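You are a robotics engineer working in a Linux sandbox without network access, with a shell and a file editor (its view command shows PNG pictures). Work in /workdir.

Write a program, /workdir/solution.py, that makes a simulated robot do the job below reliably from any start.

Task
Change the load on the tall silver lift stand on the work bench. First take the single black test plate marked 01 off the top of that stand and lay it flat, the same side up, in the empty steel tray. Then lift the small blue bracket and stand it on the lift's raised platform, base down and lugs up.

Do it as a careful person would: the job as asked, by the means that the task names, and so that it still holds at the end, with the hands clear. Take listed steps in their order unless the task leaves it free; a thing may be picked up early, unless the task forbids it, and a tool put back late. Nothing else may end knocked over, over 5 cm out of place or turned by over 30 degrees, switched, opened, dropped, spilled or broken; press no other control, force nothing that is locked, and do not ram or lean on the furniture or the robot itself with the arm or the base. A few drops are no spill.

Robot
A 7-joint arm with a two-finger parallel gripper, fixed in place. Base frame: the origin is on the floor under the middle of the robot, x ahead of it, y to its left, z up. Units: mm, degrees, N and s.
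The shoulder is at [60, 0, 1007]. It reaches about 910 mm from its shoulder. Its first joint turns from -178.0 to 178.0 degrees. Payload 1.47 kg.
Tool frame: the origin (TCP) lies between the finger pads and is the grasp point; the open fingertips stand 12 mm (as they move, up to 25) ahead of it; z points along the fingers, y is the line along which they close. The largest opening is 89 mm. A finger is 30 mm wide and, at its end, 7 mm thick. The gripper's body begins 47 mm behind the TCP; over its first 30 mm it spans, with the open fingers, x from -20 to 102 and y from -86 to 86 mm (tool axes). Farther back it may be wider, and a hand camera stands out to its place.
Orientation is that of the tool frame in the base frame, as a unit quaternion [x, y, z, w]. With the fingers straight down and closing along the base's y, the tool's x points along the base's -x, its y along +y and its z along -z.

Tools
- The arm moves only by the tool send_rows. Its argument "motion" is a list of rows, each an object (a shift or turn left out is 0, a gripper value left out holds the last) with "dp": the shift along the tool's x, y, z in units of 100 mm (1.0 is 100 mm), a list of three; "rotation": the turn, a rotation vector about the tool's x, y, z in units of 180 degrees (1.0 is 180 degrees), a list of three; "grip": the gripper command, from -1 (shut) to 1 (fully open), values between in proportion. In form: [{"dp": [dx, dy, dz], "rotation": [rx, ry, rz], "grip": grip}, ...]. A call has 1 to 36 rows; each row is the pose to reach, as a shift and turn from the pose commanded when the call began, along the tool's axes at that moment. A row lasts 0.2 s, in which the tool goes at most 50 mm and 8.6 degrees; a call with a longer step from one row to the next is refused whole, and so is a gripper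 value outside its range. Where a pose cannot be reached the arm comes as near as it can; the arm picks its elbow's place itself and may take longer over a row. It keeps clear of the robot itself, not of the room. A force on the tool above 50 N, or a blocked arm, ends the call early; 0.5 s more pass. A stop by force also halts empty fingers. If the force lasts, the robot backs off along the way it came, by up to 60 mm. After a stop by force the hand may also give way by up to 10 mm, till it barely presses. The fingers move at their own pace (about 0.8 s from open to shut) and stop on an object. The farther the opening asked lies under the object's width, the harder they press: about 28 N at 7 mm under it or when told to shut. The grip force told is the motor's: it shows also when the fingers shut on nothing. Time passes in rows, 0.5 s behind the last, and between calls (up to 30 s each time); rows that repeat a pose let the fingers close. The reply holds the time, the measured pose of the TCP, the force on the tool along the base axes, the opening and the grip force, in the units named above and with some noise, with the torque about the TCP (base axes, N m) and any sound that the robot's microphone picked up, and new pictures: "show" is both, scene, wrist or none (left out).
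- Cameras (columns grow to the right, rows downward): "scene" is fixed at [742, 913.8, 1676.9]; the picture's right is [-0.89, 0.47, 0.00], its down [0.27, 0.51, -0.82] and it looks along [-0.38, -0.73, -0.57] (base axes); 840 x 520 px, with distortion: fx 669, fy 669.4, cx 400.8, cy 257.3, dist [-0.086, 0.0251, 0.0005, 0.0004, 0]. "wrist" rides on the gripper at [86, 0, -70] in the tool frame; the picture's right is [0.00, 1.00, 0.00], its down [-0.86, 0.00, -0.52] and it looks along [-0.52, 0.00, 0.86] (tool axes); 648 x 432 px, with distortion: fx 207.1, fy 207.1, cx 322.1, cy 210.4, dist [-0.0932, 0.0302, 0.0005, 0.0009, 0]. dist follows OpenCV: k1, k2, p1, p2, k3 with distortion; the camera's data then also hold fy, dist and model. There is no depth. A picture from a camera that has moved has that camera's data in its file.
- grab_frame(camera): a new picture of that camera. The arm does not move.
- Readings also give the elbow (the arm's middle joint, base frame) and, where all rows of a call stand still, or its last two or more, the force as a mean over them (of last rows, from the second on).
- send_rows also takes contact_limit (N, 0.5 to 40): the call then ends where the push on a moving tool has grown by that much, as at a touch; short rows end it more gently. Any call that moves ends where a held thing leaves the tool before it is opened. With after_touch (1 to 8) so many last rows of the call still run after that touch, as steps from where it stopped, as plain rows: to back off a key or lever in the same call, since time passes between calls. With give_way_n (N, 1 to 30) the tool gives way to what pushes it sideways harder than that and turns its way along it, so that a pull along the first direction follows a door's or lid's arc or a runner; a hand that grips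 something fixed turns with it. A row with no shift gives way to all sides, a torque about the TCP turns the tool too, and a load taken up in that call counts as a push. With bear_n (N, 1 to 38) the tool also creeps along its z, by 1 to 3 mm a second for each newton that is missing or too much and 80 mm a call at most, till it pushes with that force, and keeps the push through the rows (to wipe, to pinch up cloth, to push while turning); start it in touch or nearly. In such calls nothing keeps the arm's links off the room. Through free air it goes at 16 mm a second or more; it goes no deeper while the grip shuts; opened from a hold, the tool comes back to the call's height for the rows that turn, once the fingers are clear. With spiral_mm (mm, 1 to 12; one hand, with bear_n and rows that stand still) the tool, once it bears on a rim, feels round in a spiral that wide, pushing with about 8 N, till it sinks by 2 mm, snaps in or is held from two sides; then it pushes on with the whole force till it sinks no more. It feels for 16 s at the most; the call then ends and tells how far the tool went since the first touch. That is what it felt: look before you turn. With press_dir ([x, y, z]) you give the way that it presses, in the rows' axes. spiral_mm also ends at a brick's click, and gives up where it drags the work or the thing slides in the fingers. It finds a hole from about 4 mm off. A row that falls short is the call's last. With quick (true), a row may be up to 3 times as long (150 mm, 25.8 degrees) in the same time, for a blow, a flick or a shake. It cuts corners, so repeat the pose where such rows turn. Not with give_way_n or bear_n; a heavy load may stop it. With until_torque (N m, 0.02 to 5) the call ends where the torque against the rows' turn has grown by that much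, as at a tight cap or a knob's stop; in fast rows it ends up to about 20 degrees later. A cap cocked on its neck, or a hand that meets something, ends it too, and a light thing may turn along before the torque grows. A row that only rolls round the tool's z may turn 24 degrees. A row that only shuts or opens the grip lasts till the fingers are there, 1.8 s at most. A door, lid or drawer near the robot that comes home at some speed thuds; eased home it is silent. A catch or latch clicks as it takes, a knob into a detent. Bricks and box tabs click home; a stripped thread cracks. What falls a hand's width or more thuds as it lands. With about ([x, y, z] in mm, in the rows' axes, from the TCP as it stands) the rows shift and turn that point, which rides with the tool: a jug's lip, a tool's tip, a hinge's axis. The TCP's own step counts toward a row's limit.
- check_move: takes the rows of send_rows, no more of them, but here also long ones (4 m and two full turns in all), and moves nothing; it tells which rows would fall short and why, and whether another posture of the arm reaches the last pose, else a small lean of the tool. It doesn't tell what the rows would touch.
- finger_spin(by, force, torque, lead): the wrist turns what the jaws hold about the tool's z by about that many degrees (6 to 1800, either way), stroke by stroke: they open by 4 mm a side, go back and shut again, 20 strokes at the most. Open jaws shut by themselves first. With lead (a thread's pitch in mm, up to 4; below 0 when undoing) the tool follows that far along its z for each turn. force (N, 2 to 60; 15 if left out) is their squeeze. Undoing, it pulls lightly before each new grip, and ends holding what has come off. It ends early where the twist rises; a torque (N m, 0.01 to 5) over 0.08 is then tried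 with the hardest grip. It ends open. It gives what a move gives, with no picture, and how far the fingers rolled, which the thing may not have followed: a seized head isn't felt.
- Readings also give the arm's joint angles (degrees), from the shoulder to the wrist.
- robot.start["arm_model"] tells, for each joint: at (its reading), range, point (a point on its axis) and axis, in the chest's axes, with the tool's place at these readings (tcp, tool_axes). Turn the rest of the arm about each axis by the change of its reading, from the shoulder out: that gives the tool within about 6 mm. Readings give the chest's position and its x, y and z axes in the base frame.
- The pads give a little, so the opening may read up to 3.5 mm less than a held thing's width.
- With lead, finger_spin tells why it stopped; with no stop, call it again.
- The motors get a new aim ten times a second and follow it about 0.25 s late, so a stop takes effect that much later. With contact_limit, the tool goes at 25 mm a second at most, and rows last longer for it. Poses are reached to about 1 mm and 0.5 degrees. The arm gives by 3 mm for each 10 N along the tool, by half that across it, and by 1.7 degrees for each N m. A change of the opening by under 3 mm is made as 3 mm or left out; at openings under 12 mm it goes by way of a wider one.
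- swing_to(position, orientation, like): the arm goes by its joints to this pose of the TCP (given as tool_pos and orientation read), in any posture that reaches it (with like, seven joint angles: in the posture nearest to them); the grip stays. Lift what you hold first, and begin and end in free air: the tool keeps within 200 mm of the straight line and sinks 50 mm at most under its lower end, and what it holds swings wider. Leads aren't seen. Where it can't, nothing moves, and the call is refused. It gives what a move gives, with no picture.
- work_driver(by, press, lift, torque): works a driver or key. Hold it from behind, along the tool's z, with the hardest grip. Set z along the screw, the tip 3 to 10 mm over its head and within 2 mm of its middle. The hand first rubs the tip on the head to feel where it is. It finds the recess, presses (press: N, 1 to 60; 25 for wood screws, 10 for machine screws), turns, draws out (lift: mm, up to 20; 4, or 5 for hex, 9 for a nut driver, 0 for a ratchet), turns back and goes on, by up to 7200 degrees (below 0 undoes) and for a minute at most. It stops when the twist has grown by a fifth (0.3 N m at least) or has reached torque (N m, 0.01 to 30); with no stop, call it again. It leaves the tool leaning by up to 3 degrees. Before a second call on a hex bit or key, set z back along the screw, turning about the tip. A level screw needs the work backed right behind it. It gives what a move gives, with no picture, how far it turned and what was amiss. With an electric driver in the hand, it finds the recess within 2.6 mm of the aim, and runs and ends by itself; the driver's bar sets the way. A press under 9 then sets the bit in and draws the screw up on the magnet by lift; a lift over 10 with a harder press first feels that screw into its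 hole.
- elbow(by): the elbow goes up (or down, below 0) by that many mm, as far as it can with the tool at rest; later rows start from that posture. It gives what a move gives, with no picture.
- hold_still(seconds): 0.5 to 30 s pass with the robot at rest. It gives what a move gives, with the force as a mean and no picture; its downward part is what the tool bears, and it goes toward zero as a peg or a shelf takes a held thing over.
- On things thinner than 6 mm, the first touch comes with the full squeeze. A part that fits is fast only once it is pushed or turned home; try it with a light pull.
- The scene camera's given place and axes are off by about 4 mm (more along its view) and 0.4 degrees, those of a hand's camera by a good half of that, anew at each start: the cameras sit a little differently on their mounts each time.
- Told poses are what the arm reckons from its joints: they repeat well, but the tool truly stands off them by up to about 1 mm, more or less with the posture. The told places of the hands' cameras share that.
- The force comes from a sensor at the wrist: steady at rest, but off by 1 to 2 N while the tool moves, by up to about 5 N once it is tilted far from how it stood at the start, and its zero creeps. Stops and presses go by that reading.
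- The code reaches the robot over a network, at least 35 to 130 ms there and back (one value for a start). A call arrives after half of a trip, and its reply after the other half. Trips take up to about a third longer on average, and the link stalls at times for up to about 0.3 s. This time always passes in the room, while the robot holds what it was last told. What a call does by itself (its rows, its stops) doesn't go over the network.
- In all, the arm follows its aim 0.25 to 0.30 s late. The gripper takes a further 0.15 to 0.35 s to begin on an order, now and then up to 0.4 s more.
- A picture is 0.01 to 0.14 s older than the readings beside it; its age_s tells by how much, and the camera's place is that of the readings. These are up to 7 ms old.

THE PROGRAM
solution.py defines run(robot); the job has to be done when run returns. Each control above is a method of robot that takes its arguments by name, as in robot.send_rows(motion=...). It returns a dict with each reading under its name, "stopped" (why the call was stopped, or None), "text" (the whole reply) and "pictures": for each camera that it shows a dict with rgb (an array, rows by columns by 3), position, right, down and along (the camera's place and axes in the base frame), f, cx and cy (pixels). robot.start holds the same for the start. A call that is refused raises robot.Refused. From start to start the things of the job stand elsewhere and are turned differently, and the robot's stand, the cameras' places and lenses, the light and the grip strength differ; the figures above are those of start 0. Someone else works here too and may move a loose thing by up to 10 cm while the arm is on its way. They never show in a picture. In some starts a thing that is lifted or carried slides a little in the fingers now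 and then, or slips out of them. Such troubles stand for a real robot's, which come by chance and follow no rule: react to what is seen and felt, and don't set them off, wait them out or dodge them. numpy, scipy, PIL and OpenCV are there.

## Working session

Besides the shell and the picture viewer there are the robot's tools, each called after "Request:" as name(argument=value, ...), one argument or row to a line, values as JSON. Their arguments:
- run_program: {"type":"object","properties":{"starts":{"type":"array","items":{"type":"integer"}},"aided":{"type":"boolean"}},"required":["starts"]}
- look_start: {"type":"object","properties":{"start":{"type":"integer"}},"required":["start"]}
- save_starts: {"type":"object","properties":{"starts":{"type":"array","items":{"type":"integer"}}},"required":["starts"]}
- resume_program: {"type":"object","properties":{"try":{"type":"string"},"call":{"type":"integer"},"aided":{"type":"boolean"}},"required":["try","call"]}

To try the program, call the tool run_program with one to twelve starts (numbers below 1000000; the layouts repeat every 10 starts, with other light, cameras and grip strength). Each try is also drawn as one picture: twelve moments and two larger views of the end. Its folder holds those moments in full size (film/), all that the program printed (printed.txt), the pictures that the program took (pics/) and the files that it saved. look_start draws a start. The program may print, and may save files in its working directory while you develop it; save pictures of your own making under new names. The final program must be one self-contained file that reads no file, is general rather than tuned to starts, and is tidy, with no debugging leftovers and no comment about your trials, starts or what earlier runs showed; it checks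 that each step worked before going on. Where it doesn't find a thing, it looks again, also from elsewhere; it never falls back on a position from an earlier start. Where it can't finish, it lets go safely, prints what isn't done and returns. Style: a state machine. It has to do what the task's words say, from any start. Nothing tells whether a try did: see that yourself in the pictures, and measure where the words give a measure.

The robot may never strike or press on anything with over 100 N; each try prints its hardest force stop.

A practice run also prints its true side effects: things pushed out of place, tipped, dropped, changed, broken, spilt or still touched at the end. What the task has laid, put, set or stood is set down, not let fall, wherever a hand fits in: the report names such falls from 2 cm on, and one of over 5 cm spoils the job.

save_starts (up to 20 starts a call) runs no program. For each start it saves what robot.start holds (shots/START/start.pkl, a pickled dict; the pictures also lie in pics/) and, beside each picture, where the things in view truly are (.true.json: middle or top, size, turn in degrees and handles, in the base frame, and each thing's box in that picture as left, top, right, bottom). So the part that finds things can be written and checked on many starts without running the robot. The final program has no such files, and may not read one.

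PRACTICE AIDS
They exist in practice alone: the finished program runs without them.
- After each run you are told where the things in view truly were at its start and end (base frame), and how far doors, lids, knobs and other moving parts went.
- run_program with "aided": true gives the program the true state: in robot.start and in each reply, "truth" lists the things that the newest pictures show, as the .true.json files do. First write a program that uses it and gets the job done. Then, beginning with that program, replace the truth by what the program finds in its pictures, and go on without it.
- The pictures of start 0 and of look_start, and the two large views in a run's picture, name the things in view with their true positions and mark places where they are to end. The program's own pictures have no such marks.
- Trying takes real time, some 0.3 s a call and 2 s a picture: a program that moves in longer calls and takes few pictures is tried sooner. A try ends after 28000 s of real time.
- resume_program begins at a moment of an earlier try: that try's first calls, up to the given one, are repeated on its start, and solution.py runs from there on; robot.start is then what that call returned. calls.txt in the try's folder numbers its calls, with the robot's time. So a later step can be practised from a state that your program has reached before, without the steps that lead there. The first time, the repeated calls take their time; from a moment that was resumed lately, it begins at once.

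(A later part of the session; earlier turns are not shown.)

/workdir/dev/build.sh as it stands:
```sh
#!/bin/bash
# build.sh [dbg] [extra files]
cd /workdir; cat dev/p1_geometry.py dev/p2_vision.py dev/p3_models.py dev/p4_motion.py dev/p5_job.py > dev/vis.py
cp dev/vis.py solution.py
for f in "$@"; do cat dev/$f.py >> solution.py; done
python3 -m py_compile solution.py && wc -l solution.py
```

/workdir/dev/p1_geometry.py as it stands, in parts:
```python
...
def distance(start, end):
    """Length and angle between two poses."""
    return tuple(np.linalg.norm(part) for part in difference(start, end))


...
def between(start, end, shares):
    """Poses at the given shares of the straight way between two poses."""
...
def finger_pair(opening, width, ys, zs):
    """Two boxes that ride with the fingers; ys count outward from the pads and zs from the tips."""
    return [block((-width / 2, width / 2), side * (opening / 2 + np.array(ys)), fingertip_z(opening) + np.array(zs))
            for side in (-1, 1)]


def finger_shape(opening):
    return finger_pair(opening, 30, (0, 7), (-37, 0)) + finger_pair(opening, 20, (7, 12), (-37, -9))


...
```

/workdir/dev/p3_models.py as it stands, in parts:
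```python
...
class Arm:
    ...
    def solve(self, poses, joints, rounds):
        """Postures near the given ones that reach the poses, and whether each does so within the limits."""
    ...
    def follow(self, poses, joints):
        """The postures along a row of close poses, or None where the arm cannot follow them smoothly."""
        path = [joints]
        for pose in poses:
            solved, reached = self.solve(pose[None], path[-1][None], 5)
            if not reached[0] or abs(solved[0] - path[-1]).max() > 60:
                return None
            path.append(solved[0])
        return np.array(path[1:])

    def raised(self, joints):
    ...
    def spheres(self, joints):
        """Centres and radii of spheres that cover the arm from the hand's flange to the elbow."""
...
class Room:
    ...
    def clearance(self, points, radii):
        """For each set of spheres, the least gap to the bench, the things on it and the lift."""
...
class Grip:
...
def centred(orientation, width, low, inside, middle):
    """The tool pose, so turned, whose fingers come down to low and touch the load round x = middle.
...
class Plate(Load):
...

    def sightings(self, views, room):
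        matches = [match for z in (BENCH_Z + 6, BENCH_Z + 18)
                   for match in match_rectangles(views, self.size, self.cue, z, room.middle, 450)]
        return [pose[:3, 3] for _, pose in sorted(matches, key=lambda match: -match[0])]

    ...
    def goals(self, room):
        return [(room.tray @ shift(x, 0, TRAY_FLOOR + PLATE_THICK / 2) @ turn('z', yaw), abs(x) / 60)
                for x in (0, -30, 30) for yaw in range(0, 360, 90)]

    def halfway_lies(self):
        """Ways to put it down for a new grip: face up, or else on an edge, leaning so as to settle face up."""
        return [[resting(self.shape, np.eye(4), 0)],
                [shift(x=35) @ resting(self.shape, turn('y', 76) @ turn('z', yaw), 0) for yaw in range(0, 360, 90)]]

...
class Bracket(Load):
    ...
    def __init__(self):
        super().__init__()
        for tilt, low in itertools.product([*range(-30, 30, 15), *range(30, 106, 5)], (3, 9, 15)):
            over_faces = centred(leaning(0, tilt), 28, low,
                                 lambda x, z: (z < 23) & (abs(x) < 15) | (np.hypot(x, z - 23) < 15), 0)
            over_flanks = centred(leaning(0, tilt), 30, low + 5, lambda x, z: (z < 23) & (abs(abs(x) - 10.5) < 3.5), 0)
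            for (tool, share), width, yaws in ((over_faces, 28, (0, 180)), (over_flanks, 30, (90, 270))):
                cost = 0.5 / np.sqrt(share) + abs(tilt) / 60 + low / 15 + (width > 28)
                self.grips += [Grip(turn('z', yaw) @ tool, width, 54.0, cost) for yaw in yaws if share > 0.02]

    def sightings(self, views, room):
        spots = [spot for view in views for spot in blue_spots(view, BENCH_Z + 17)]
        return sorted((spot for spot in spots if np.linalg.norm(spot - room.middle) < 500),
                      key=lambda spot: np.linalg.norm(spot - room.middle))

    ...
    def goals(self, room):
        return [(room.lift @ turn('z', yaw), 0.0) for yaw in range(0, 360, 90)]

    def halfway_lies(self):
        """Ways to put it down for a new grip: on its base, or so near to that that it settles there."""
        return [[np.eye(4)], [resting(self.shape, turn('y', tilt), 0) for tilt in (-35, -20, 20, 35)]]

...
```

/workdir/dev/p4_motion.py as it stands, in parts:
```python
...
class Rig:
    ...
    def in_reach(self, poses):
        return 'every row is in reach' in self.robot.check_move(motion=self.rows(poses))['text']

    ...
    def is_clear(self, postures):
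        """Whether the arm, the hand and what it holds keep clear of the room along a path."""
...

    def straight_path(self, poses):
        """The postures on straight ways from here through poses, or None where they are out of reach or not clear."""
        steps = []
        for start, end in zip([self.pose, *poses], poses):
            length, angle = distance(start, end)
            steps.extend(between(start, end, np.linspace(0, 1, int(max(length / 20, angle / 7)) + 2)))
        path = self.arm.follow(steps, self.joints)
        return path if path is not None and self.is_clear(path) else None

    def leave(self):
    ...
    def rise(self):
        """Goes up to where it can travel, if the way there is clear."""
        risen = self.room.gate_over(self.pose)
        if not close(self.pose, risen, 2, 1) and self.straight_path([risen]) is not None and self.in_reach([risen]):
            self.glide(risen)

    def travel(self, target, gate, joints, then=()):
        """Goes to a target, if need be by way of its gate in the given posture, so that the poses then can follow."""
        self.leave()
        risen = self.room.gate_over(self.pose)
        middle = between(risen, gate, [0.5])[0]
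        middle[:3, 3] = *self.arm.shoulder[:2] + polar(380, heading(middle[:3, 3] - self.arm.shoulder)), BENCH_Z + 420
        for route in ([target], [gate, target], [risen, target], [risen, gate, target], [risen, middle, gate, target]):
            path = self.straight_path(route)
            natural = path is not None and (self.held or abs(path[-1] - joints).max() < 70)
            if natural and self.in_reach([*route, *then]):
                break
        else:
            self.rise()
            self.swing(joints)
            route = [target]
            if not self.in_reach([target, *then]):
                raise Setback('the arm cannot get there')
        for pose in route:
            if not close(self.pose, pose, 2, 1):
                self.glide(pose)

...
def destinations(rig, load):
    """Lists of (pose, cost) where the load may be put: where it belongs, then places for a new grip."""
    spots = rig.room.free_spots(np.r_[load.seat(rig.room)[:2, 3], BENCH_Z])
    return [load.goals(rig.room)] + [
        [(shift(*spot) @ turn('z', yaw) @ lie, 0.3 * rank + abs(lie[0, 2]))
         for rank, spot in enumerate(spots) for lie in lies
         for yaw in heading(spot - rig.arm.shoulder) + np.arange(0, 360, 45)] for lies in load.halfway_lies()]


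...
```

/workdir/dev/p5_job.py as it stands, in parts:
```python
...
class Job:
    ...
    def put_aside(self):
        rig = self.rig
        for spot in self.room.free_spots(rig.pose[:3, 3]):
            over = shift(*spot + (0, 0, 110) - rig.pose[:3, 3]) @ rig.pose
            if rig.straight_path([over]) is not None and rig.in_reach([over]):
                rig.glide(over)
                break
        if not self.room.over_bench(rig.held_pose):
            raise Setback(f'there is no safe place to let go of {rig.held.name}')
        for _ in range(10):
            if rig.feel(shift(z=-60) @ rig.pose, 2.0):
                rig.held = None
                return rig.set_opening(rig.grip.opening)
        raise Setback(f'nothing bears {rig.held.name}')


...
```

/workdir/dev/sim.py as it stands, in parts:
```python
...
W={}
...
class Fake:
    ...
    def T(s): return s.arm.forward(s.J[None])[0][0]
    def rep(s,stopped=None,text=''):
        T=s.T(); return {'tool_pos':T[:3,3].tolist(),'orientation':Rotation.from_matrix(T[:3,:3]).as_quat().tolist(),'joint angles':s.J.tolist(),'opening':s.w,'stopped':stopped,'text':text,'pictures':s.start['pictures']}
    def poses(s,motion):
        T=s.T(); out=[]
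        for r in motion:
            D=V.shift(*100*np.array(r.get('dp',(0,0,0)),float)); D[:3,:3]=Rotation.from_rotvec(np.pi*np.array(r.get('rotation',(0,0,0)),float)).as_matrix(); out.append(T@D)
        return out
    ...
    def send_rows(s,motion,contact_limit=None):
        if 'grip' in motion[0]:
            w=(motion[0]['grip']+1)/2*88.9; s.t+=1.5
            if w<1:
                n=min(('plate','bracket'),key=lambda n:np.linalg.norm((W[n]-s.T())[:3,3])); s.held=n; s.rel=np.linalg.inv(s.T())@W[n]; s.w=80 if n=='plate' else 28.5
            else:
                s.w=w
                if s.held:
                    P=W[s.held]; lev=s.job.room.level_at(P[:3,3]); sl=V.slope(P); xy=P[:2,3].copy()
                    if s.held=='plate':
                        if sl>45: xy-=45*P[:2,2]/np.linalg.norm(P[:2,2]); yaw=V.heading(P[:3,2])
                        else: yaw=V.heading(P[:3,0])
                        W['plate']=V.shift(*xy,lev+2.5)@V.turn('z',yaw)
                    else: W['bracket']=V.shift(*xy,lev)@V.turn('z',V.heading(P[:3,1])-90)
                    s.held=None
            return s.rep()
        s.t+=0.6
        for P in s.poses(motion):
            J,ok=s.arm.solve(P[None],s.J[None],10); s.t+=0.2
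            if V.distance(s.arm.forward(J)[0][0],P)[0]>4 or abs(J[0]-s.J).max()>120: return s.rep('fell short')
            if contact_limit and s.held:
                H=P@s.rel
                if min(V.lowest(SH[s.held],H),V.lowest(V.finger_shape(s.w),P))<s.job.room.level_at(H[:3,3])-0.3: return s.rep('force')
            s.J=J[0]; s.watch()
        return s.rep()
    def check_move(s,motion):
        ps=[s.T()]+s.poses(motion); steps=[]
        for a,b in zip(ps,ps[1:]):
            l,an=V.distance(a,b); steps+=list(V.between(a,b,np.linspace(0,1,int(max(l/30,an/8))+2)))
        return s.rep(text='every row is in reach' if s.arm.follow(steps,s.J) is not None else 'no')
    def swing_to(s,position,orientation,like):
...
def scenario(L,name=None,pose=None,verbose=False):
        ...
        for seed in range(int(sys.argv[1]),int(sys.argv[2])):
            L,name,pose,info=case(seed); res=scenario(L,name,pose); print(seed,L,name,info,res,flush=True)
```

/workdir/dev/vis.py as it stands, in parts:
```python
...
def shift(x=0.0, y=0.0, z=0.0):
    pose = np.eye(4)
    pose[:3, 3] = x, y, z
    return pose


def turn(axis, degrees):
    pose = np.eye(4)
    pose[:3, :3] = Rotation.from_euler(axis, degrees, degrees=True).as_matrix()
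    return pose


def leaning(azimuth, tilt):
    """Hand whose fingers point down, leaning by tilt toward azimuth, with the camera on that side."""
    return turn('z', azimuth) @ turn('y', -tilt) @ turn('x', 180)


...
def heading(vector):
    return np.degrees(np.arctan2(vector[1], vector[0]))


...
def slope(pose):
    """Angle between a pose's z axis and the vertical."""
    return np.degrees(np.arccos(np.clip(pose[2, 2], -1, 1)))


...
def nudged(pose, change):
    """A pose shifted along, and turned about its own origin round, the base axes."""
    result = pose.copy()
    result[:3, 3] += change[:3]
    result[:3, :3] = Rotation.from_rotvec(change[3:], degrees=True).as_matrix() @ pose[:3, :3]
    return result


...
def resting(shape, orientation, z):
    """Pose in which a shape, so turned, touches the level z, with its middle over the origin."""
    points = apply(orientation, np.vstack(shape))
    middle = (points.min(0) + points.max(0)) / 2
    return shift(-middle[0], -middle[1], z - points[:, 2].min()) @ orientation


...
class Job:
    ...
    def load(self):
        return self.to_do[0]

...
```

View /tmp/a.png

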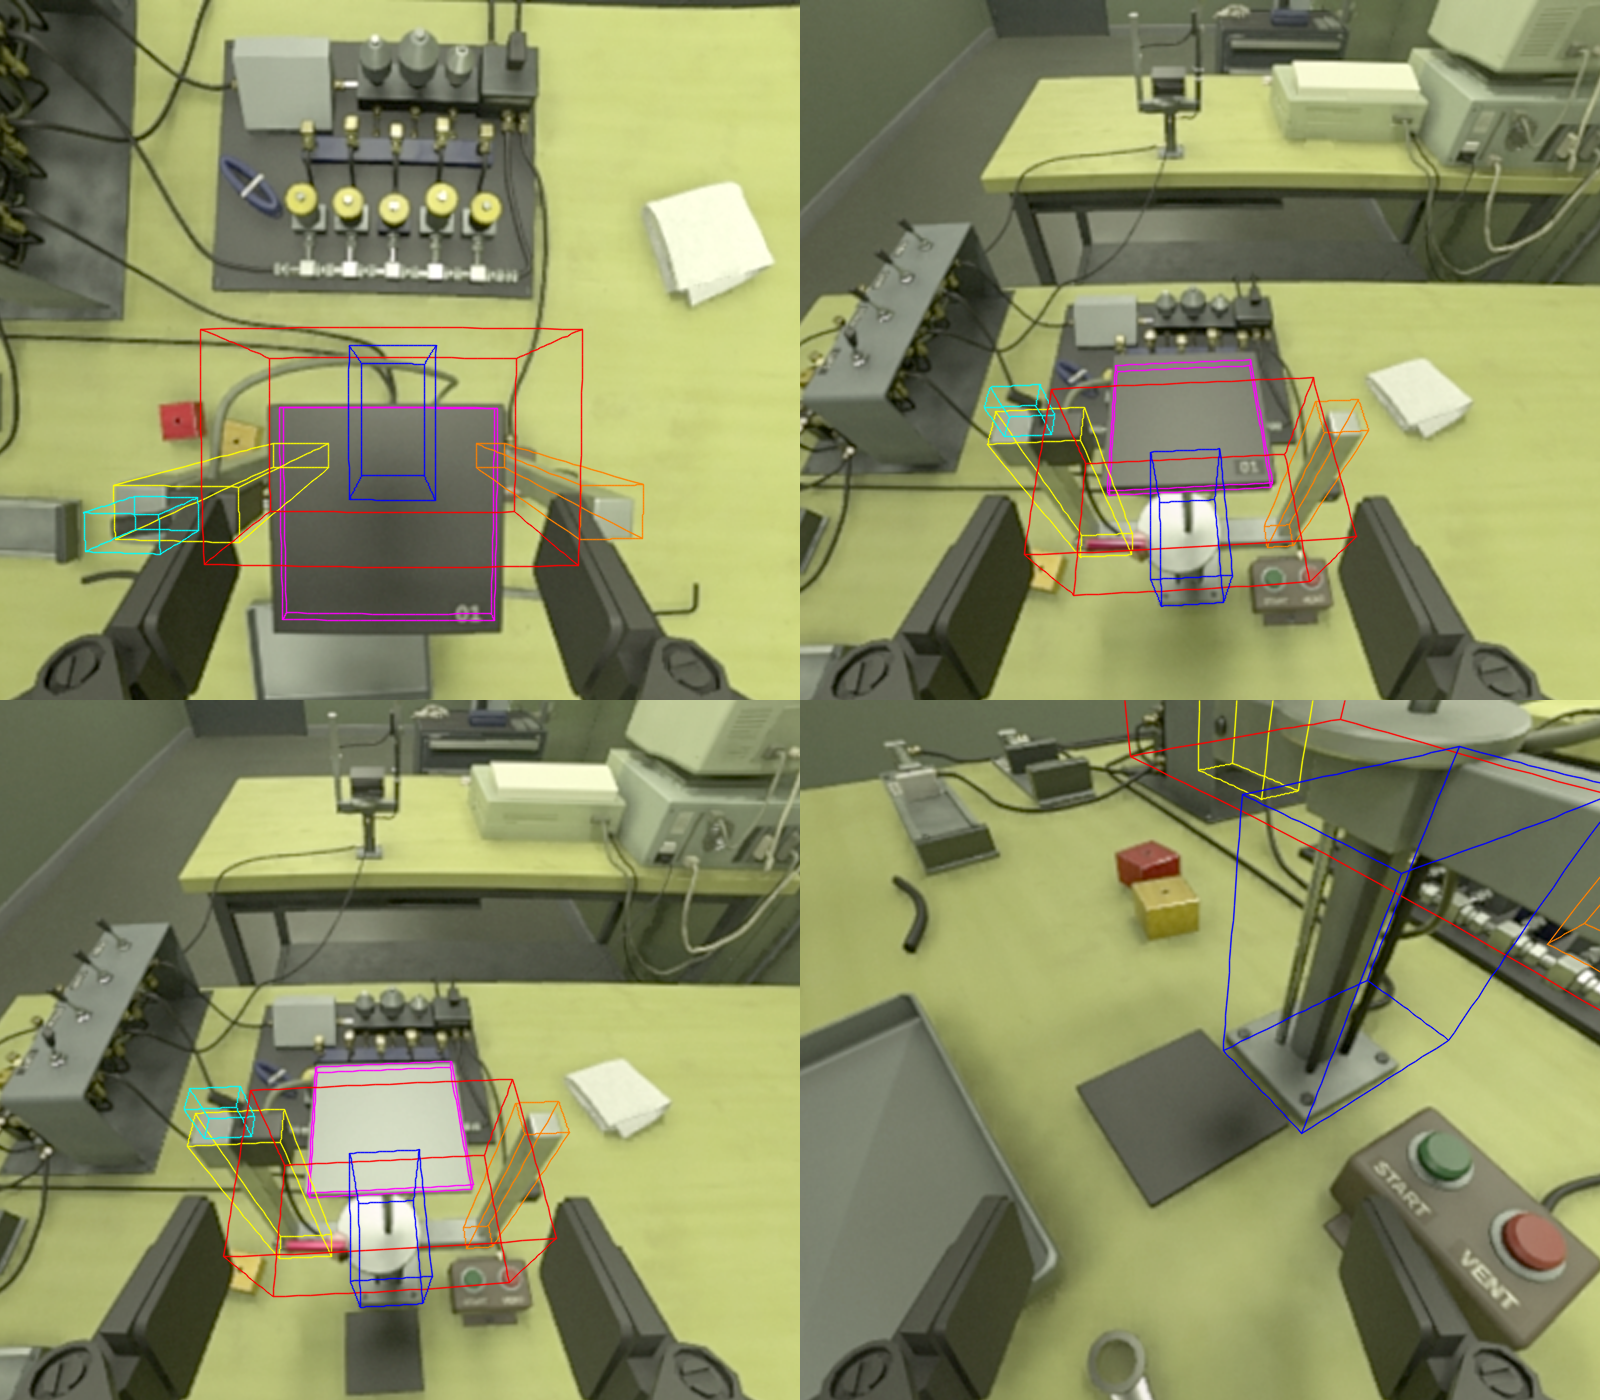

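```bash
cd /workdir && cat > dev/ed.py <<'EOF'
def edit(p, pairs):
    p='/workdir/dev/'+p; s=open(p).read()
    for a,b in pairs:
        assert s.count(a)==1,(p,s.count(a),a)
        s=s.replace(a,b)
    open(p,'w').write(s)
EOF
cd dev && python3 - <<'EOF'
from ed import edit
edit('p1_geometry.py',[("""    return finger_pair(opening, 30, (0, 7), (-37, 0)) + finger_pair(opening, 20, (7, 12), (-37, -9))
""",'''    """The two pads, the ribs on their backs and their roots."""
    return (finger_pair(opening, 30, (0, 7), (-37, 0)) + finger_pair(opening, 8, (7, 12), (-21, -9))
            + finger_pair(opening, 30, (7, 12), (-37, -21)))
''')])
edit('p4_motion.py',[('''    def straight_path(self, poses):
        """The postures on straight ways from here through poses, or None where they are out of reach or not clear."""
        steps = []
        for start, end in zip([self.pose, *poses], poses):
            length, angle = distance(start, end)
            steps.extend(between(start, end, np.linspace(0, 1, int(max(length / 20, angle / 7)) + 2)))
        path = self.arm.follow(steps, self.joints)
        return path if path is not None and self.is_clear(path) else None
''','''    def straight_path(self, poses, then=()):
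        """The postures on straight ways from here through poses, or None if they or those then are not clear."""
        path = self.arm.follow([self.pose, *poses], self.joints)
        if path is None or not self.is_clear(path):
            return None
        rest = self.arm.follow([poses[-1], *then], path[-1])
        if rest is None or self.room.clearance(*self.arm.spheres(rest)).min() < 5:
            return None
        return path if self.in_reach([*poses, *then]) else None
'''),
("self.straight_path([risen]) is not None and self.in_reach([risen]):","self.straight_path([risen]) is not None:"),
("""            path = self.straight_path(route)
            natural = path is not None and (self.held or abs(path[-1] - joints).max() < 70)
            if natural and self.in_reach([*route, *then]):
""","""            path = self.straight_path(route, then)
            if path is not None and (self.held or abs(path[-1] - joints).max() < 70):
"""),
])
edit('p3_models.py',[('''        """The postures along a row of close poses, or None where the arm cannot follow them smoothly."""
        path = [joints]
        for pose in poses:
            solved, reached = self.solve(pose[None], path[-1][None], 5)
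            if not reached[0] or abs(solved[0] - path[-1]).max() > 60:
                return None
            path.append(solved[0])
        return np.array(path[1:])
''','''        """The postures on straight ways through poses, or None where the arm cannot follow them smoothly."""
        path = [joints]
        for start, end in zip(poses, poses[1:]):
            length, angle = distance(start, end)
            for pose in between(start, end, np.linspace(0, 1, int(max(length / 20, angle / 7)) + 2)):
                solved, reached = self.solve(pose[None], path[-1][None], 5)
                if not reached[0] or abs(solved[0] - path[-1]).max() > 60:
                    return None
                path.append(solved[0])
        return np.array(path)
''')])
edit('p5_job.py',[("if rig.straight_path([over]) is not None and rig.in_reach([over]):","if rig.straight_path([over]) is not None:")])
edit('sim.py',[("""        ps=[s.T()]+s.poses(motion); steps=[]
        for a,b in zip(ps,ps[1:]):
            l,an=V.distance(a,b); steps+=list(V.between(a,b,np.linspace(0,1,int(max(l/30,an/8))+2)))
""","        steps=[s.T()]+s.poses(motion)\n")])
EOF
cd ..; dev/build.sh dbg; (python3 dev/sim.py 0 40 > /tmp/s1.txt 2>&1 &) ; python3 dev/sim.py plain; python3 dev/sim.py 40 70 > /tmp/s2.txt 2>&1; cat /tmp/s1.txt /tmp/s2.txt | tr -d "'" | cut -c1-330
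```

```text
1572 solution.py
0 {'ok': True, 'picks': 2, 't': 84, 'cpu': 8.8, 'swings': 0, 'off': 0, 'worst': (0.1, 'hand', 'LOWER', [333.0, 363.0, 925.0]), 'log': []}
1 {'ok': True, 'picks': 2, 't': 91, 'cpu': 8.6, 'swings': 6, 'off': 0, 'worst': (0.1, 'hand', 'LOWER', [215.0, 300.0, 924.0]), 'log': []}
2 {'ok': True, 'picks': 2, 't': 81, 'cpu': 8.3, 'swings': 0, 'off': 0, 'worst': (0.1, 'hand', 'LOWER', [325.0, 312.0, 924.0]), 'log': []}
4 {'ok': True, 'picks': 2, 't': 87, 'cpu': 9.6, 'swings': 2, 'off': 0, 'worst': (0.1, 'hand', 'LOWER', [405.0, 449.0, 924.0]), 'log': []}
5 {'ok': True, 'picks': 2, 't': 82, 'cpu': 9.0, 'swings': 0, 'off': 0, 'worst': (0.1, 'hand', 'LOWER', [329.0, 380.0, 924.0]), 'log': []}
6 {'ok': True, 'picks': 2, 't': 89, 'cpu': 9.0, 'swings': 6, 'off': 0, 'worst': (0.1, 'hand', 'LOWER', [173.0, 375.0, 924.0]), 'log': []}
7 {'ok': True, 'picks': 2, 't': 85, 'cpu': 8.2, 'swings': 0, 'off': 0, 'worst': (0.1, 'hand', 'LOWER', [288.0, 268.0, 924.0]), 'log': []}
8 {'ok': True, 'picks': 2, 't': 89, 'cpu': 8.7, 'swings': 0, 'off': 0, 'worst': (0.1, 'hand', 'LOWER', [204.0, 421.0, 924.0]), 'log': []}
9 {'ok': True, 'picks': 2, 't': 90, 'cpu': 7.8, 'swings': 4, 'off': 0, 'worst': (0.1, 'hand', 'LOWER', [310.0, 357.0, 924.0]), 'log': []}
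0 8 plate {kind: lift, rel: [-191.0, -145.0], yaw: -114, slope: 180, r: 582} {ok: True, picks: 2, t: 83, cpu: 6.8, swings: 0, off: 0, worst: (0.5, hand, LOWER, [204.0, 421.0, 919.0]), log: []}
1 5 bracket {kind: tray, rel: [-263.0, 120.0], yaw: -37, slope: 90, r: 435} {ok: True, picks: 1, t: 47, cpu: 2.0, swings: 0, off: 0, worst: (1.7, hand, PICK, [300.0, 331.0, 931.0]), log: []}
2 8 plate {kind: lift, rel: [-124.0, 3.0], yaw: -86, slope: 180, r: 619} {ok: True, picks: 2, t: 86, cpu: 5.7, swings: 4, off: 0, worst: (0.5, hand, LOWER, [204.0, 421.0, 919.0]), log: []}
3 8 bracket {kind: tray, rel: [-319.0, 235.0], yaw: 174, slope: 131, r: 465} {ok: False, picks: 7, t: 29, cpu: 4.6, swings: 0, off: 0, worst: (59.7, hand, INSPECT, [193.0, 400.0, 1038.0]), log: [GAVE UP, PICK: there is no way to grip the blue bracket]}
4 7 plate {kind: any, rel: [-369.0, 244.0], yaw: 17, slope: 180, r: 374} {ok: True, picks: 2, t: 81, cpu: 7.2, swings: 0, off: 0, worst: (0.5, hand, LOWER, [290.0, 266.0, 919.0]), log: []}
5 7 bracket {kind: any, rel: [-258.0, -194.0], yaw: 152, slope: 131, r: 427} {ok: False, picks: 7, t: 29, cpu: 5.2, swings: 0, off: 0, worst: (99, ), log: [GAVE UP, PICK: there is no way to grip the blue bracket]}
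6 5 plate {kind: lift, rel: [-119.0, -38.0], yaw: -52, slope: 180, r: 578} {ok: True, picks: 2, t: 93, cpu: 7.2, swings: 7, off: 0, worst: (-6.3, hand, CHECK, [330.0, 381.0, 920.0]), log: []}
7 9 bracket {kind: any, rel: [-244.0, -248.0], yaw: 61, slope: 90, r: 520} {ok: True, picks: 1, t: 41, cpu: 1.7, swings: 0, off: 0, worst: (1.7, hand, PICK, [611.0, 72.0, 928.0]), log: []}
8 7 plate {kind: any, rel: [-322.0, 138.0], yaw: -94, slope: 0, r: 354} {ok: True, picks: 1, t: 36, cpu: 2.1, swings: 0, off: 0, worst: (0.5, hand, LOWER, [290.0, 266.0, 919.0]), log: []}
9 4 bracket {kind: any, rel: [-220.0, 352.0], yaw: 110, slope: 0, r: 566} {ok: True, picks: 1, t: 45, cpu: 4.2, swings: 0, off: 0, worst: (2.5, load, LOWER, [557.0, 474.0, 1245.0]), log: []}
10 7 plate {kind: lift, rel: [-48.0, 103.0], yaw: -63, slope: 0, r: 606} {ok: True, picks: 1, t: 43, cpu: 2.8, swings: 3, off: 0, worst: (0.5, hand, LOWER, [273.0, 278.0, 925.0]), log: []}
11 1 bracket {kind: lift, rel: [-90.0, 45.0], yaw: -128, slope: 131, r: 551} {ok: False, picks: 7, t: 34, cpu: 7.0, swings: 0, off: 0, worst: (30.4, hand, INSPECT, [433.0, 343.0, 1034.0]), log: [GAVE UP, PICK: there is no way to grip the blue bracket]}
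12 6 plate {kind: any, rel: [-411.0, -159.0], yaw: 79, slope: 0, r: 304} {ok: True, picks: 1, t: 41, cpu: 2.0, swings: 0, off: 0, worst: (0.5, hand, LOWER, [172.0, 373.0, 922.0]), log: []}
13 9 bracket {kind: any, rel: [-206.0, -237.0], yaw: 161, slope: 131, r: 542} {ok: False, picks: 7, t: 30, cpu: 5.3, swings: 0, off: 0, worst: (99, ), log: [GAVE UP, PICK: there is no way to grip the blue bracket]}
14 1 plate {kind: lift, rel: [-45.0, 108.0], yaw: -176, slope: 180, r: 595} {ok: True, picks: 2, t: 83, cpu: 5.0, swings: 3, off: 0, worst: (0.5, hand, LOWER, [214.0, 302.0, 919.0]), log: []}
15 9 bracket {kind: any, rel: [-76.0, 24.0], yaw: -68, slope: 90, r: 568} {ok: True, picks: 1, t: 55, cpu: 3.1, swings: 3, off: 0, worst: (1.7, hand, PICK, [478.0, 334.0, 928.0]), log: []}
16 5 plate {kind: lift, rel: [-8.0, 106.0], yaw: -118, slope: 180, r: 687} {ok: False, picks: 7, t: 75, cpu: 12.7, swings: 22, off: 0, worst: (25.2, hand, INSPECT, [405.0, 504.0, 1082.0]), log: [GAVE UP, PICK: there is no way to grip the test plate]}
17 7 bracket {kind: lift, rel: [-81.0, -42.0], yaw: -150, slope: 131, r: 563} {ok: False, picks: 7, t: 83, cpu: 12.6, swings: 27, off: 0, worst: (43.6, hand, INSPECT, [458.0, 361.0, 1127.0]), log: [GAVE UP, PICK: there is no way to grip the blue bracket]}
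18 9 plate {kind: lift, rel: [-38.0, 122.0], yaw: -87, slope: 0, r: 603} {ok: True, picks: 1, t: 41, cpu: 3.0, swings: 2, off: 0, worst: (0.5, hand, LOWER, [310.0, 361.0, 925.0]), log: []}
19 6 bracket {kind: any, rel: [-445.0, -221.0], yaw: 65, slope: 90, r: 325} {ok: True, picks: 1, t: 50, cpu: 2.3, swings: 0, off: 0, worst: (1.7, hand, PICK, [418.0, -19.0, 928.0]), log: []}
20 9 plate {kind: lift, rel: [-178.0, 146.0], yaw: 115, slope: 180, r: 465} {ok: True, picks: 2, t: 85, cpu: 6.7, swings: 3, off: 0, worst: (0.5, hand, LOWER, [312.0, 359.0, 919.0]), log: []}
21 2 bracket {kind: any, rel: [-308.0, -347.0], yaw: 0, slope: 131, r: 510} {ok: False, picks: 7, t: 30, cpu: 4.7, swings: 0, off: 0, worst: (99, ), log: [GAVE UP, PICK: there is no way to grip the blue bracket]}
22 7 plate {kind: any, rel: [-155.0, 267.0], yaw: 153, slope: 0, r: 562} {ok: True, picks: 1, t: 38, cpu: 2.4, swings: 0, off: 0, worst: (0.5, hand, LOWER, [290.0, 266.0, 919.0]), log: []}
23 0 bracket {kind: lift, rel: [-114.0, 12.0], yaw: 178, slope: 0, r: 628} {ok: True, picks: 1, t: 46, cpu: 3.7, swings: 3, off: 0, worst: (2.5, load, LOWER, [591.0, 507.0, 1243.0]), log: []}
24 4 plate {kind: tray, rel: [-124.0, 105.0], yaw: 156, slope: 0, r: 571} {ok: True, picks: 1, t: 33, cpu: 2.1, swings: 0, off: 0, worst: (0.9, hand, LOWER, [400.0, 459.0, 919.0]), log: []}
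25 5 bracket {kind: lift, rel: [-152.0, -40.0], yaw: -46, slope: 0, r: 545} {ok: True, picks: 1, t: 50, cpu: 5.7, swings: 5, off: 0, worst: (2.5, load, LOWER, [557.0, 474.0, 1245.0]), log: []}
26 8 plate {kind: lift, rel: [-143.0, 15.0], yaw: 74, slope: 180, r: 599} {ok: True, picks: 2, t: 92, cpu: 7.7, swings: 5, off: 0, worst: (0.5, hand, LOWER, [204.0, 421.0, 919.0]), log: []}
27 0 bracket {kind: tray, rel: [-251.0, 123.0], yaw: -80, slope: 0, r: 498} {ok: True, picks: 1, t: 44, cpu: 3.2, swings: 0, off: 0, worst: (2.5, load, LOWER, [591.0, 508.0, 1255.0]), log: []}
28 6 plate {kind: any, rel: [-340.0, -395.0], yaw: -29, slope: 180, r: 529} {ok: True, picks: 2, t: 82, cpu: 7.2, swings: 0, off: 0, worst: (0.5, hand, LOWER, [175.0, 377.0, 919.0]), log: []}
29 9 bracket {kind: tray, rel: [-211.0, 165.0], yaw: 0, slope: 0, r: 436} {ok: True, picks: 1, t: 40, cpu: 4.1, swings: 0, off: 0, worst: (2.5, load, LOWER, [558.0, 405.0, 1245.0]), log: []}
30 0 plate {kind: lift, rel: [-58.0, 121.0], yaw: 94, slope: 0, r: 688} {ok: True, picks: 1, t: 47, cpu: 3.5, swings: 0, off: 0, worst: (0.5, hand, LOWER, [324.0, 382.0, 925.0]), log: [CARRY: there is no clear way there]}
31 5 bracket {kind: lift, rel: [-191.0, -101.0], yaw: -118, slope: 131, r: 520} {ok: False, picks: 7, t: 34, cpu: 5.9, swings: 0, off: 0, worst: (55.8, hand, INSPECT, [528.0, 271.0, 1041.0]), log: [GAVE UP, PICK: there is no way to grip the blue bracket]}
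32 8 plate {kind: any, rel: [-403.0, -123.0], yaw: -160, slope: 0, r: 377} {ok: True, picks: 1, t: 38, cpu: 2.0, swings: 0, off: 0, worst: (0.5, hand, LOWER, [204.0, 421.0, 919.0]), log: []}
33 8 bracket {kind: any, rel: [-256.0, -281.0], yaw: 165, slope: 90, r: 584} {ok: True, picks: 1, t: 46, cpu: 1.9, swings: 0, off: 0, worst: (1.7, hand, PICK, [609.0, 167.0, 928.0]), log: []}
34 0 plate {kind: any, rel: [-254.0, 344.0], yaw: -60, slope: 0, r: 573} {ok: True, picks: 1, t: 37, cpu: 2.2, swings: 0, off: 0, worst: (0.5, hand, LOWER, [333.0, 363.0, 919.0]), log: []}
35 0 bracket {kind: lift, rel: [-100.0, 122.0], yaw: -81, slope: 0, r: 647} {ok: True, picks: 1, t: 50, cpu: 3.5, swings: 6, off: 0, worst: (2.5, load, LOWER, [590.0, 506.0, 1241.0]), log: []}
36 4 plate {kind: lift, rel: [-138.0, -90.0], yaw: 50, slope: 0, r: 568} {ok: True, picks: 1, t: 47, cpu: 4.3, swings: 5, off: 0, worst: (0.5, hand, LOWER, [409.0, 452.0, 924.0]), log: []}
37 1 bracket {kind: any, rel: [-246.0, -224.0], yaw: 0, slope: 0, r: 503} {ok: True, picks: 1, t: 42, cpu: 3.5, swings: 0, off: 0, worst: (2.5, load, LOWER, [558.0, 405.0, 1245.0]), log: []}
38 2 plate {kind: lift, rel: [-85.0, -31.0], yaw: 31, slope: 0, r: 562} {ok: True, picks: 1, t: 42, cpu: 3.2, swings: 2, off: 0, worst: (0.5, hand, LOWER, [328.0, 313.0, 925.0]), log: []}
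39 9 bracket {kind: tray, rel: [-163.0, 162.0], yaw: 162, slope: 90, r: 483} {ok: False, picks: 7, t: 29, cpu: 6.0, swings: 0, off: 0, worst: (51.1, hand, INSPECT, [345.0, 419.0, 1027.0]), log: [GAVE UP, PICK: there is no way to grip the blue bracket]}
40 6 plate {kind: any, rel: [-278.0, -435.0], yaw: -158, slope: 180, r: 597} {ok: True, picks: 2, t: 85, cpu: 6.9, swings: 0, off: 0, worst: (0.5, hand, LOWER, [175.0, 377.0, 919.0]), log: []}
41 6 bracket {kind: any, rel: [-386.0, 158.0], yaw: 79, slope: 131, r: 282} {ok: False, picks: 7, t: 45, cpu: 5.3, swings: 0, off: 0, worst: (99, ), log: [GAVE UP, PICK: there is no way to grip the blue bracket]}
42 0 plate {kind: tray, rel: [-273.0, 124.0], yaw: -109, slope: 180, r: 476} {ok: True, picks: 2, t: 82, cpu: 4.8, swings: 0, off: 0, worst: (0.5, hand, LOWER, [333.0, 363.0, 919.0]), log: []}
43 5 bracket {kind: lift, rel: [-200.0, 95.0], yaw: 164, slope: 90, r: 494} {ok: True, picks: 1, t: 42, cpu: 1.9, swings: 0, off: 0, worst: (1.7, hand, PICK, [336.0, 428.0, 931.0]), log: []}
44 7 plate {kind: lift, rel: [-111.0, 141.0], yaw: 11, slope: 0, r: 554} {ok: True, picks: 1, t: 40, cpu: 3.0, swings: 0, off: 0, worst: (0.5, hand, LOWER, [290.0, 266.0, 919.0]), log: []}
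45 9 bracket {kind: any, rel: [-100.0, 56.0], yaw: -165, slope: 0, r: 540} {ok: True, picks: 1, t: 43, cpu: 3.5, swings: 0, off: 0, worst: (2.5, load, LOWER, [557.0, 404.0, 1251.0]), log: []}
46 5 plate {kind: lift, rel: [-62.0, 83.0], yaw: -138, slope: 0, r: 631} {ok: False, picks: 7, t: 53, cpu: 11.6, swings: 9, off: 0, worst: (36.3, hand, INSPECT, [424.0, 468.0, 1123.0]), log: [GAVE UP, PICK: there is no way to grip the test plate]}
47 0 bracket {kind: lift, rel: [-156.0, 107.0], yaw: 18, slope: 0, r: 590} {ok: True, picks: 1, t: 42, cpu: 5.0, swings: 0, off: 0, worst: (2.5, load, LOWER, [591.0, 508.0, 1244.0]), log: []}
48 1 plate {kind: lift, rel: [-123.0, 136.0], yaw: -21, slope: 180, r: 519} {ok: True, picks: 2, t: 88, cpu: 7.1, swings: 2, off: 0, worst: (0.5, hand, LOWER, [214.0, 302.0, 919.0]), log: []}
49 0 bracket {kind: lift, rel: [-29.0, 149.0], yaw: -7, slope: 0, r: 721} {ok: True, picks: 1, t: 47, cpu: 3.5, swings: 0, off: 0, worst: (2.5, load, LOWER, [591.0, 508.0, 1244.0]), log: []}
50 8 plate {kind: any, rel: [-394.0, -123.0], yaw: -2, slope: 0, r: 385} {ok: True, picks: 1, t: 39, cpu: 2.0, swings: 0, off: 0, worst: (0.5, hand, LOWER, [204.0, 421.0, 919.0]), log: []}
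51 4 bracket {kind: lift, rel: [-141.0, -80.0], yaw: 56, slope: 131, r: 563} {ok: False, picks: 7, t: 27, cpu: 6.4, swings: 0, off: 0, worst: (77.7, hand, INSPECT, [504.0, 280.0, 1034.0]), log: [GAVE UP, PICK: there is no way to grip the blue bracket]}
52 9 plate {kind: any, rel: [-380.0, -235.0], yaw: -19, slope: 0, r: 415} {ok: True, picks: 1, t: 41, cpu: 2.5, swings: 0, off: 0, worst: (0.5, hand, LOWER, [312.0, 359.0, 919.0]), log: []}
53 7 bracket {kind: any, rel: [-366.0, 217.0], yaw: -9, slope: 0, r: 359} {ok: True, picks: 1, t: 46, cpu: 3.9, swings: 0, off: 0, worst: (2.5, load, LOWER, [488.0, 475.0, 1245.0]), log: []}
54 2 plate {kind: any, rel: [-189.0, 242.0], yaw: -7, slope: 180, r: 496} {ok: True, picks: 2, t: 81, cpu: 6.9, swings: 0, off: 0, worst: (0.5, hand, LOWER, [327.0, 314.0, 919.0]), log: []}
55 9 bracket {kind: any, rel: [-395.0, -117.0], yaw: -50, slope: 131, r: 320} {ok: False, picks: 7, t: 41, cpu: 5.0, swings: 0, off: 0, worst: (54.9, hand, INSPECT, [378.0, 33.0, 1043.0]), log: [GAVE UP, PICK: there is no way to grip the blue bracket]}
56 4 plate {kind: any, rel: [-128.0, -202.0], yaw: 56, slope: 0, r: 613} {ok: True, picks: 1, t: 40, cpu: 3.3, swings: 0, off: 0, worst: (0.5, hand, LOWER, [409.0, 452.0, 924.0]), log: []}
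57 0 bracket {kind: tray, rel: [-318.0, 45.0], yaw: -85, slope: 131, r: 424} {ok: False, picks: 7, t: 29, cpu: 4.5, swings: 0, off: 0, worst: (99, ), log: [GAVE UP, PICK: there is no way to grip the blue bracket]}
58 5 plate {kind: lift, rel: [-114.0, -40.0], yaw: 3, slope: 0, r: 583} {ok: True, picks: 1, t: 46, cpu: 3.6, swings: 4, off: 0, worst: (0.5, hand, LOWER, [331.0, 383.0, 925.0]), log: []}
59 8 bracket {kind: lift, rel: [-200.0, 146.0], yaw: 109, slope: 131, r: 552} {ok: False, picks: 7, t: 29, cpu: 5.5, swings: 0, off: 0, worst: (56.2, hand, INSPECT, [366.0, 488.0, 1041.0]), log: [GAVE UP, PICK: there is no way to grip the blue bracket]}
60 1 plate {kind: any, rel: [-366.0, -250.0], yaw: -10, slope: 180, r: 435} {ok: True, picks: 2, t: 80, cpu: 5.0, swings: 0, off: 0, worst: (0.5, hand, LOWER, [214.0, 302.0, 919.0]), log: []}
61 4 bracket {kind: any, rel: [-220.0, 141.0], yaw: 109, slope: 90, r: 482} {ok: False, picks: 7, t: 29, cpu: 4.9, swings: 0, off: 0, worst: (64.8, hand, INSPECT, [320.0, 433.0, 1024.0]), log: [GAVE UP, PICK: there is no way to grip the blue bracket]}
62 5 plate {kind: any, rel: [-226.0, -223.0], yaw: -157, slope: 180, r: 534} {ok: True, picks: 2, t: 79, cpu: 6.2, swings: 0, off: 0, worst: (-6.3, hand, CHECK, [330.0, 381.0, 920.0]), log: []}
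63 5 bracket {kind: any, rel: [-395.0, 9.0], yaw: 25, slope: 90, r: 297} {ok: True, picks: 1, t: 46, cpu: 1.9, swings: 0, off: 0, worst: (1.7, hand, PICK, [320.0, 183.0, 928.0]), log: []}
64 5 plate {kind: any, rel: [-247.0, -21.0], yaw: -160, slope: 180, r: 448} {ok: True, picks: 2, t: 80, cpu: 6.7, swings: 0, off: 0, worst: (-6.3, hand, CHECK, [330.0, 381.0, 920.0]), log: []}
65 1 bracket {kind: tray, rel: [-336.0, 168.0], yaw: -68, slope: 0, r: 314} {ok: True, picks: 1, t: 44, cpu: 3.0, swings: 0, off: 0, worst: (2.5, load, LOWER, [558.0, 405.0, 1245.0]), log: []}
66 9 plate {kind: any, rel: [-381.0, 86.0], yaw: 123, slope: 180, r: 258} {ok: True, picks: 2, t: 80, cpu: 5.0, swings: 0, off: 0, worst: (0.5, hand, LOWER, [312.0, 359.0, 919.0]), log: []}
67 8 bracket {kind: lift, rel: [-90.0, -67.0], yaw: 168, slope: 90, r: 661} {ok: False, picks: 7, t: 61, cpu: 8.0, swings: 8, off: 0, worst: (35.7, hand, INSPECT, [670.0, 337.0, 1168.0]), log: [GAVE UP, PICK: there is no way to grip the blue bracket]}
68 5 plate {kind: any, rel: [-412.0, 12.0], yaw: 17, slope: 180, r: 281} {ok: False, picks: 7, t: 45, cpu: 11.8, swings: 0, off: 0, worst: (27.1, hand, INSPECT, [266.0, 199.0, 1013.0]), log: [GAVE UP, PICK: there is no way to grip the test plate]}
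69 0 bracket {kind: tray, rel: [-306.0, 26.0], yaw: 125, slope: 90, r: 437} {ok: False, picks: 7, t: 29, cpu: 4.7, swings: 0, off: 0, worst: (83.9, hand, INSPECT, [339.0, 276.0, 1021.0]), log: [GAVE UP, PICK: there is no way to grip the blue bracket]}
```

```bash
cd /workdir/dev && python3 - <<'EOF'
from ed import edit
s=open('p3_models.py').read()
a=s.index("        for tilt, low in itertools.product([*range(-30"); b=s.index("    def sightings(self, views, room):\n        spots")
s=s[:a]+'''        for tilt, low, off in itertools.product([*range(-30, 30, 15), *range(30, 60, 5), *range(60, 141, 10)],
                                                (3, 9, 15), (0, -5, -10)):
            over_faces = centred(leaning(0, tilt), 28, low,
                                 lambda x, z: (z < 23) & (abs(x) < 15) | (np.hypot(x, z - 23) < 15), off)
            over_flanks = centred(leaning(0, tilt), 30, low + 5,
                                  lambda x, z: (z < 23) & (abs(abs(x) - 10.5) < 3.5), off)
            for (tool, share), width, yaws in ((over_faces, 28, (0, 180)), (over_flanks, 30, (90, 270))):
                cost = 0.5 / np.sqrt(share) + abs(tilt) / 60 + low / 15 + abs(off) / 5 + (width > 28)
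                self.grips += [Grip(turn('z', yaw) @ tool, width, 46.0, cost) for yaw in yaws if share > 0.02]

'''+s[b:]
open('p3_models.py','w').write(s)
edit('p3_models.py',[("for tilt in (-35, -20, 20, 35)]]","for tilt in (-50, -35, -20, 20, 35, 50)]]")])
edit('p4_motion.py',[('''    return [load.goals(rig.room)] + [
        [(shift(*spot) @ turn('z', yaw) @ lie, 0.3 * rank + abs(lie[0, 2]))
         for rank, spot in enumerate(spots) for lie in lies
         for yaw in heading(spot - rig.arm.shoulder) + np.arange(0, 360, 45)] for lies in load.halfway_lies()]
''','''    as_it_lies = resting(load.shape, shift(*-load.pose[:3, 3]) @ load.pose, 0)
    return [load.goals(rig.room)] + [
        [(shift(*spot) @ turn('z', yaw) @ lie, 0.3 * rank + slope(lie) / 60)
         for rank, spot in enumerate(spots) for lie in lies
         for yaw in heading(spot - rig.arm.shoulder) + np.arange(0, 360, 45)]
        for lies in (*load.halfway_lies(), [as_it_lies])]
''')])
edit('sim.py',[("""                        if sl>45: xy-=45""","""                        if sl>150: W['plate']=V.nudged(P,np.r_[0,0,lev+2.5-P[2,3],0,0,0]); s.held=None; return s.rep()
                        if sl>45: xy-=45"""),
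("""                    else: W['bracket']=""","""                    elif sl>80: W['bracket']=P
                    else: W['bracket']="""),
("res=scenario(L,name,pose); print(seed,L,name,info,res,flush=True)","""res=scenario(L,name,pose)
            bad=not res['ok'] or res['log'] or res['worst'][0]<-7 or res['off'] or res['picks']>2
            print('BAD' if bad else 'fine',seed,L,name,*info.values(),*res.values(),flush=True)""")])
EOF
cd ..; dev/build.sh dbg; cat > dev/simrun.sh <<'EOF'
#!/bin/bash
cd /workdir; m=$(( ($1+$2)/2 ))
python3 dev/sim.py $1 $m > /tmp/s1.txt 2>&1 & python3 dev/sim.py $m $2 > /tmp/s2.txt 2>&1; wait
cat /tmp/s1.txt /tmp/s2.txt | grep -c '^fine'; cat /tmp/s1.txt /tmp/s2.txt | grep -v '^fine' | tr -d "'" | sed 's/\.0//g' | cut -c1-220
EOF
chmod +x dev/simrun.sh; dev/simrun.sh 0 130
```

```text
1576 solution.py
112
BAD 3 8 bracket tray [-319, 235] 174 131 465 False 7 29 5 0 0 (59.7, hand, INSPECT, [193, 400, 1038]) [GAVE UP, PICK: there is no way to grip the blue bracket]
BAD 11 1 bracket lift [-90, 45] -128 131 551 False 7 34 8.3 0 0 (30.4, hand, INSPECT, [433, 343, 1034]) [GAVE UP, PICK: there is no way to grip the blue bracket]
BAD 16 5 plate lift [-8, 106] -118 180 687 False 7 75 12.4 22 0 (25.2, hand, INSPECT, [405, 504, 1082]) [GAVE UP, PICK: there is no way to grip the test plate]
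BAD 17 7 bracket lift [-81, -42] -150 131 563 False 7 83 12.7 27 0 (43.6, hand, INSPECT, [458, 361, 1127]) [GAVE UP, PICK: there is no way to grip the blue bracket]
BAD 30 0 plate lift [-58, 121] 94 0 688 True 1 47 3.6 0 0 (0.5, hand, LOWER, [324, 382, 925]) [CARRY: there is no clear way there]
BAD 43 5 bracket lift [-200, 95] 164 90 494 True 2 98 7 5 0 (2.1, load, LOWER, [551, 467, 1240]) [CARRY: the arm cannot get there]
BAD 46 5 plate lift [-62, 83] -138 0 631 False 7 53 11.2 9 0 (36.3, hand, INSPECT, [424, 468, 1123]) [GAVE UP, PICK: there is no way to grip the test plate]
BAD 55 9 bracket any [-395, -117] -50 131 320 False 7 41 5.5 0 0 (54.9, hand, INSPECT, [378, 33, 1043]) [GAVE UP, PICK: there is no way to grip the blue bracket]
BAD 61 4 bracket any [-220, 141] 109 90 482 False 7 29 5.6 0 0 (64.8, hand, INSPECT, [320, 433, 1024]) [GAVE UP, PICK: there is no way to grip the blue bracket]
BAD 63 5 bracket any [-395, 9] 25 90 297 True 2 101 6.3 5 0 (2.1, load, LOWER, [551, 467, 1240]) [CARRY: the arm cannot get there]
BAD 67 8 bracket lift [-90, -67] 168 90 661 False 7 61 9.1 8 0 (35.7, hand, INSPECT, [670, 337, 1168]) [GAVE UP, PICK: there is no way to grip the blue bracket]
BAD 68 5 plate any [-412, 12] 17 180 281 True 3 117 9.1 0 0 (-6.3, hand, CHECK, [330, 381, 920]) []
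BAD 79 0 bracket lift [-90, -38] -3 131 657 True 2 90 8.2 4 0 (2.1, load, LOWER, [452, 201, 952]) [CARRY: there is no clear way there]
BAD 85 7 bracket tray [-297, 0] -90 0 347 True 4 110 12.4 0 0 (2.5, load, LOWER, [471, 456, 1243]) [PICK: the fingers did not close on the blue bracket]
BAD 86 9 plate any [-249, -373] 76 180 604 True 2 90 6.9 5 0 (-45, arm, INSPECT, [574, -24, 1003]) []
BAD 92 5 plate lift [-123, -50] -33 180 575 True 2 88 7.4 5 0 (-12.8, arm, INSPECT, [443, 299, 978]) []
BAD 95 5 bracket any [-400, -74] 101 90 313 True 2 97 6.3 5 0 (2.1, load, LOWER, [421, 241, 929]) [CARRY: the arm cannot get there]
BAD 129 5 bracket lift [9, 106] -128 90 703 False 7 79 10.3 24 0 (17.5, hand, INSPECT, [405, 514, 1040]) [GAVE UP, PICK: there is no way to grip the blue bracket]
```

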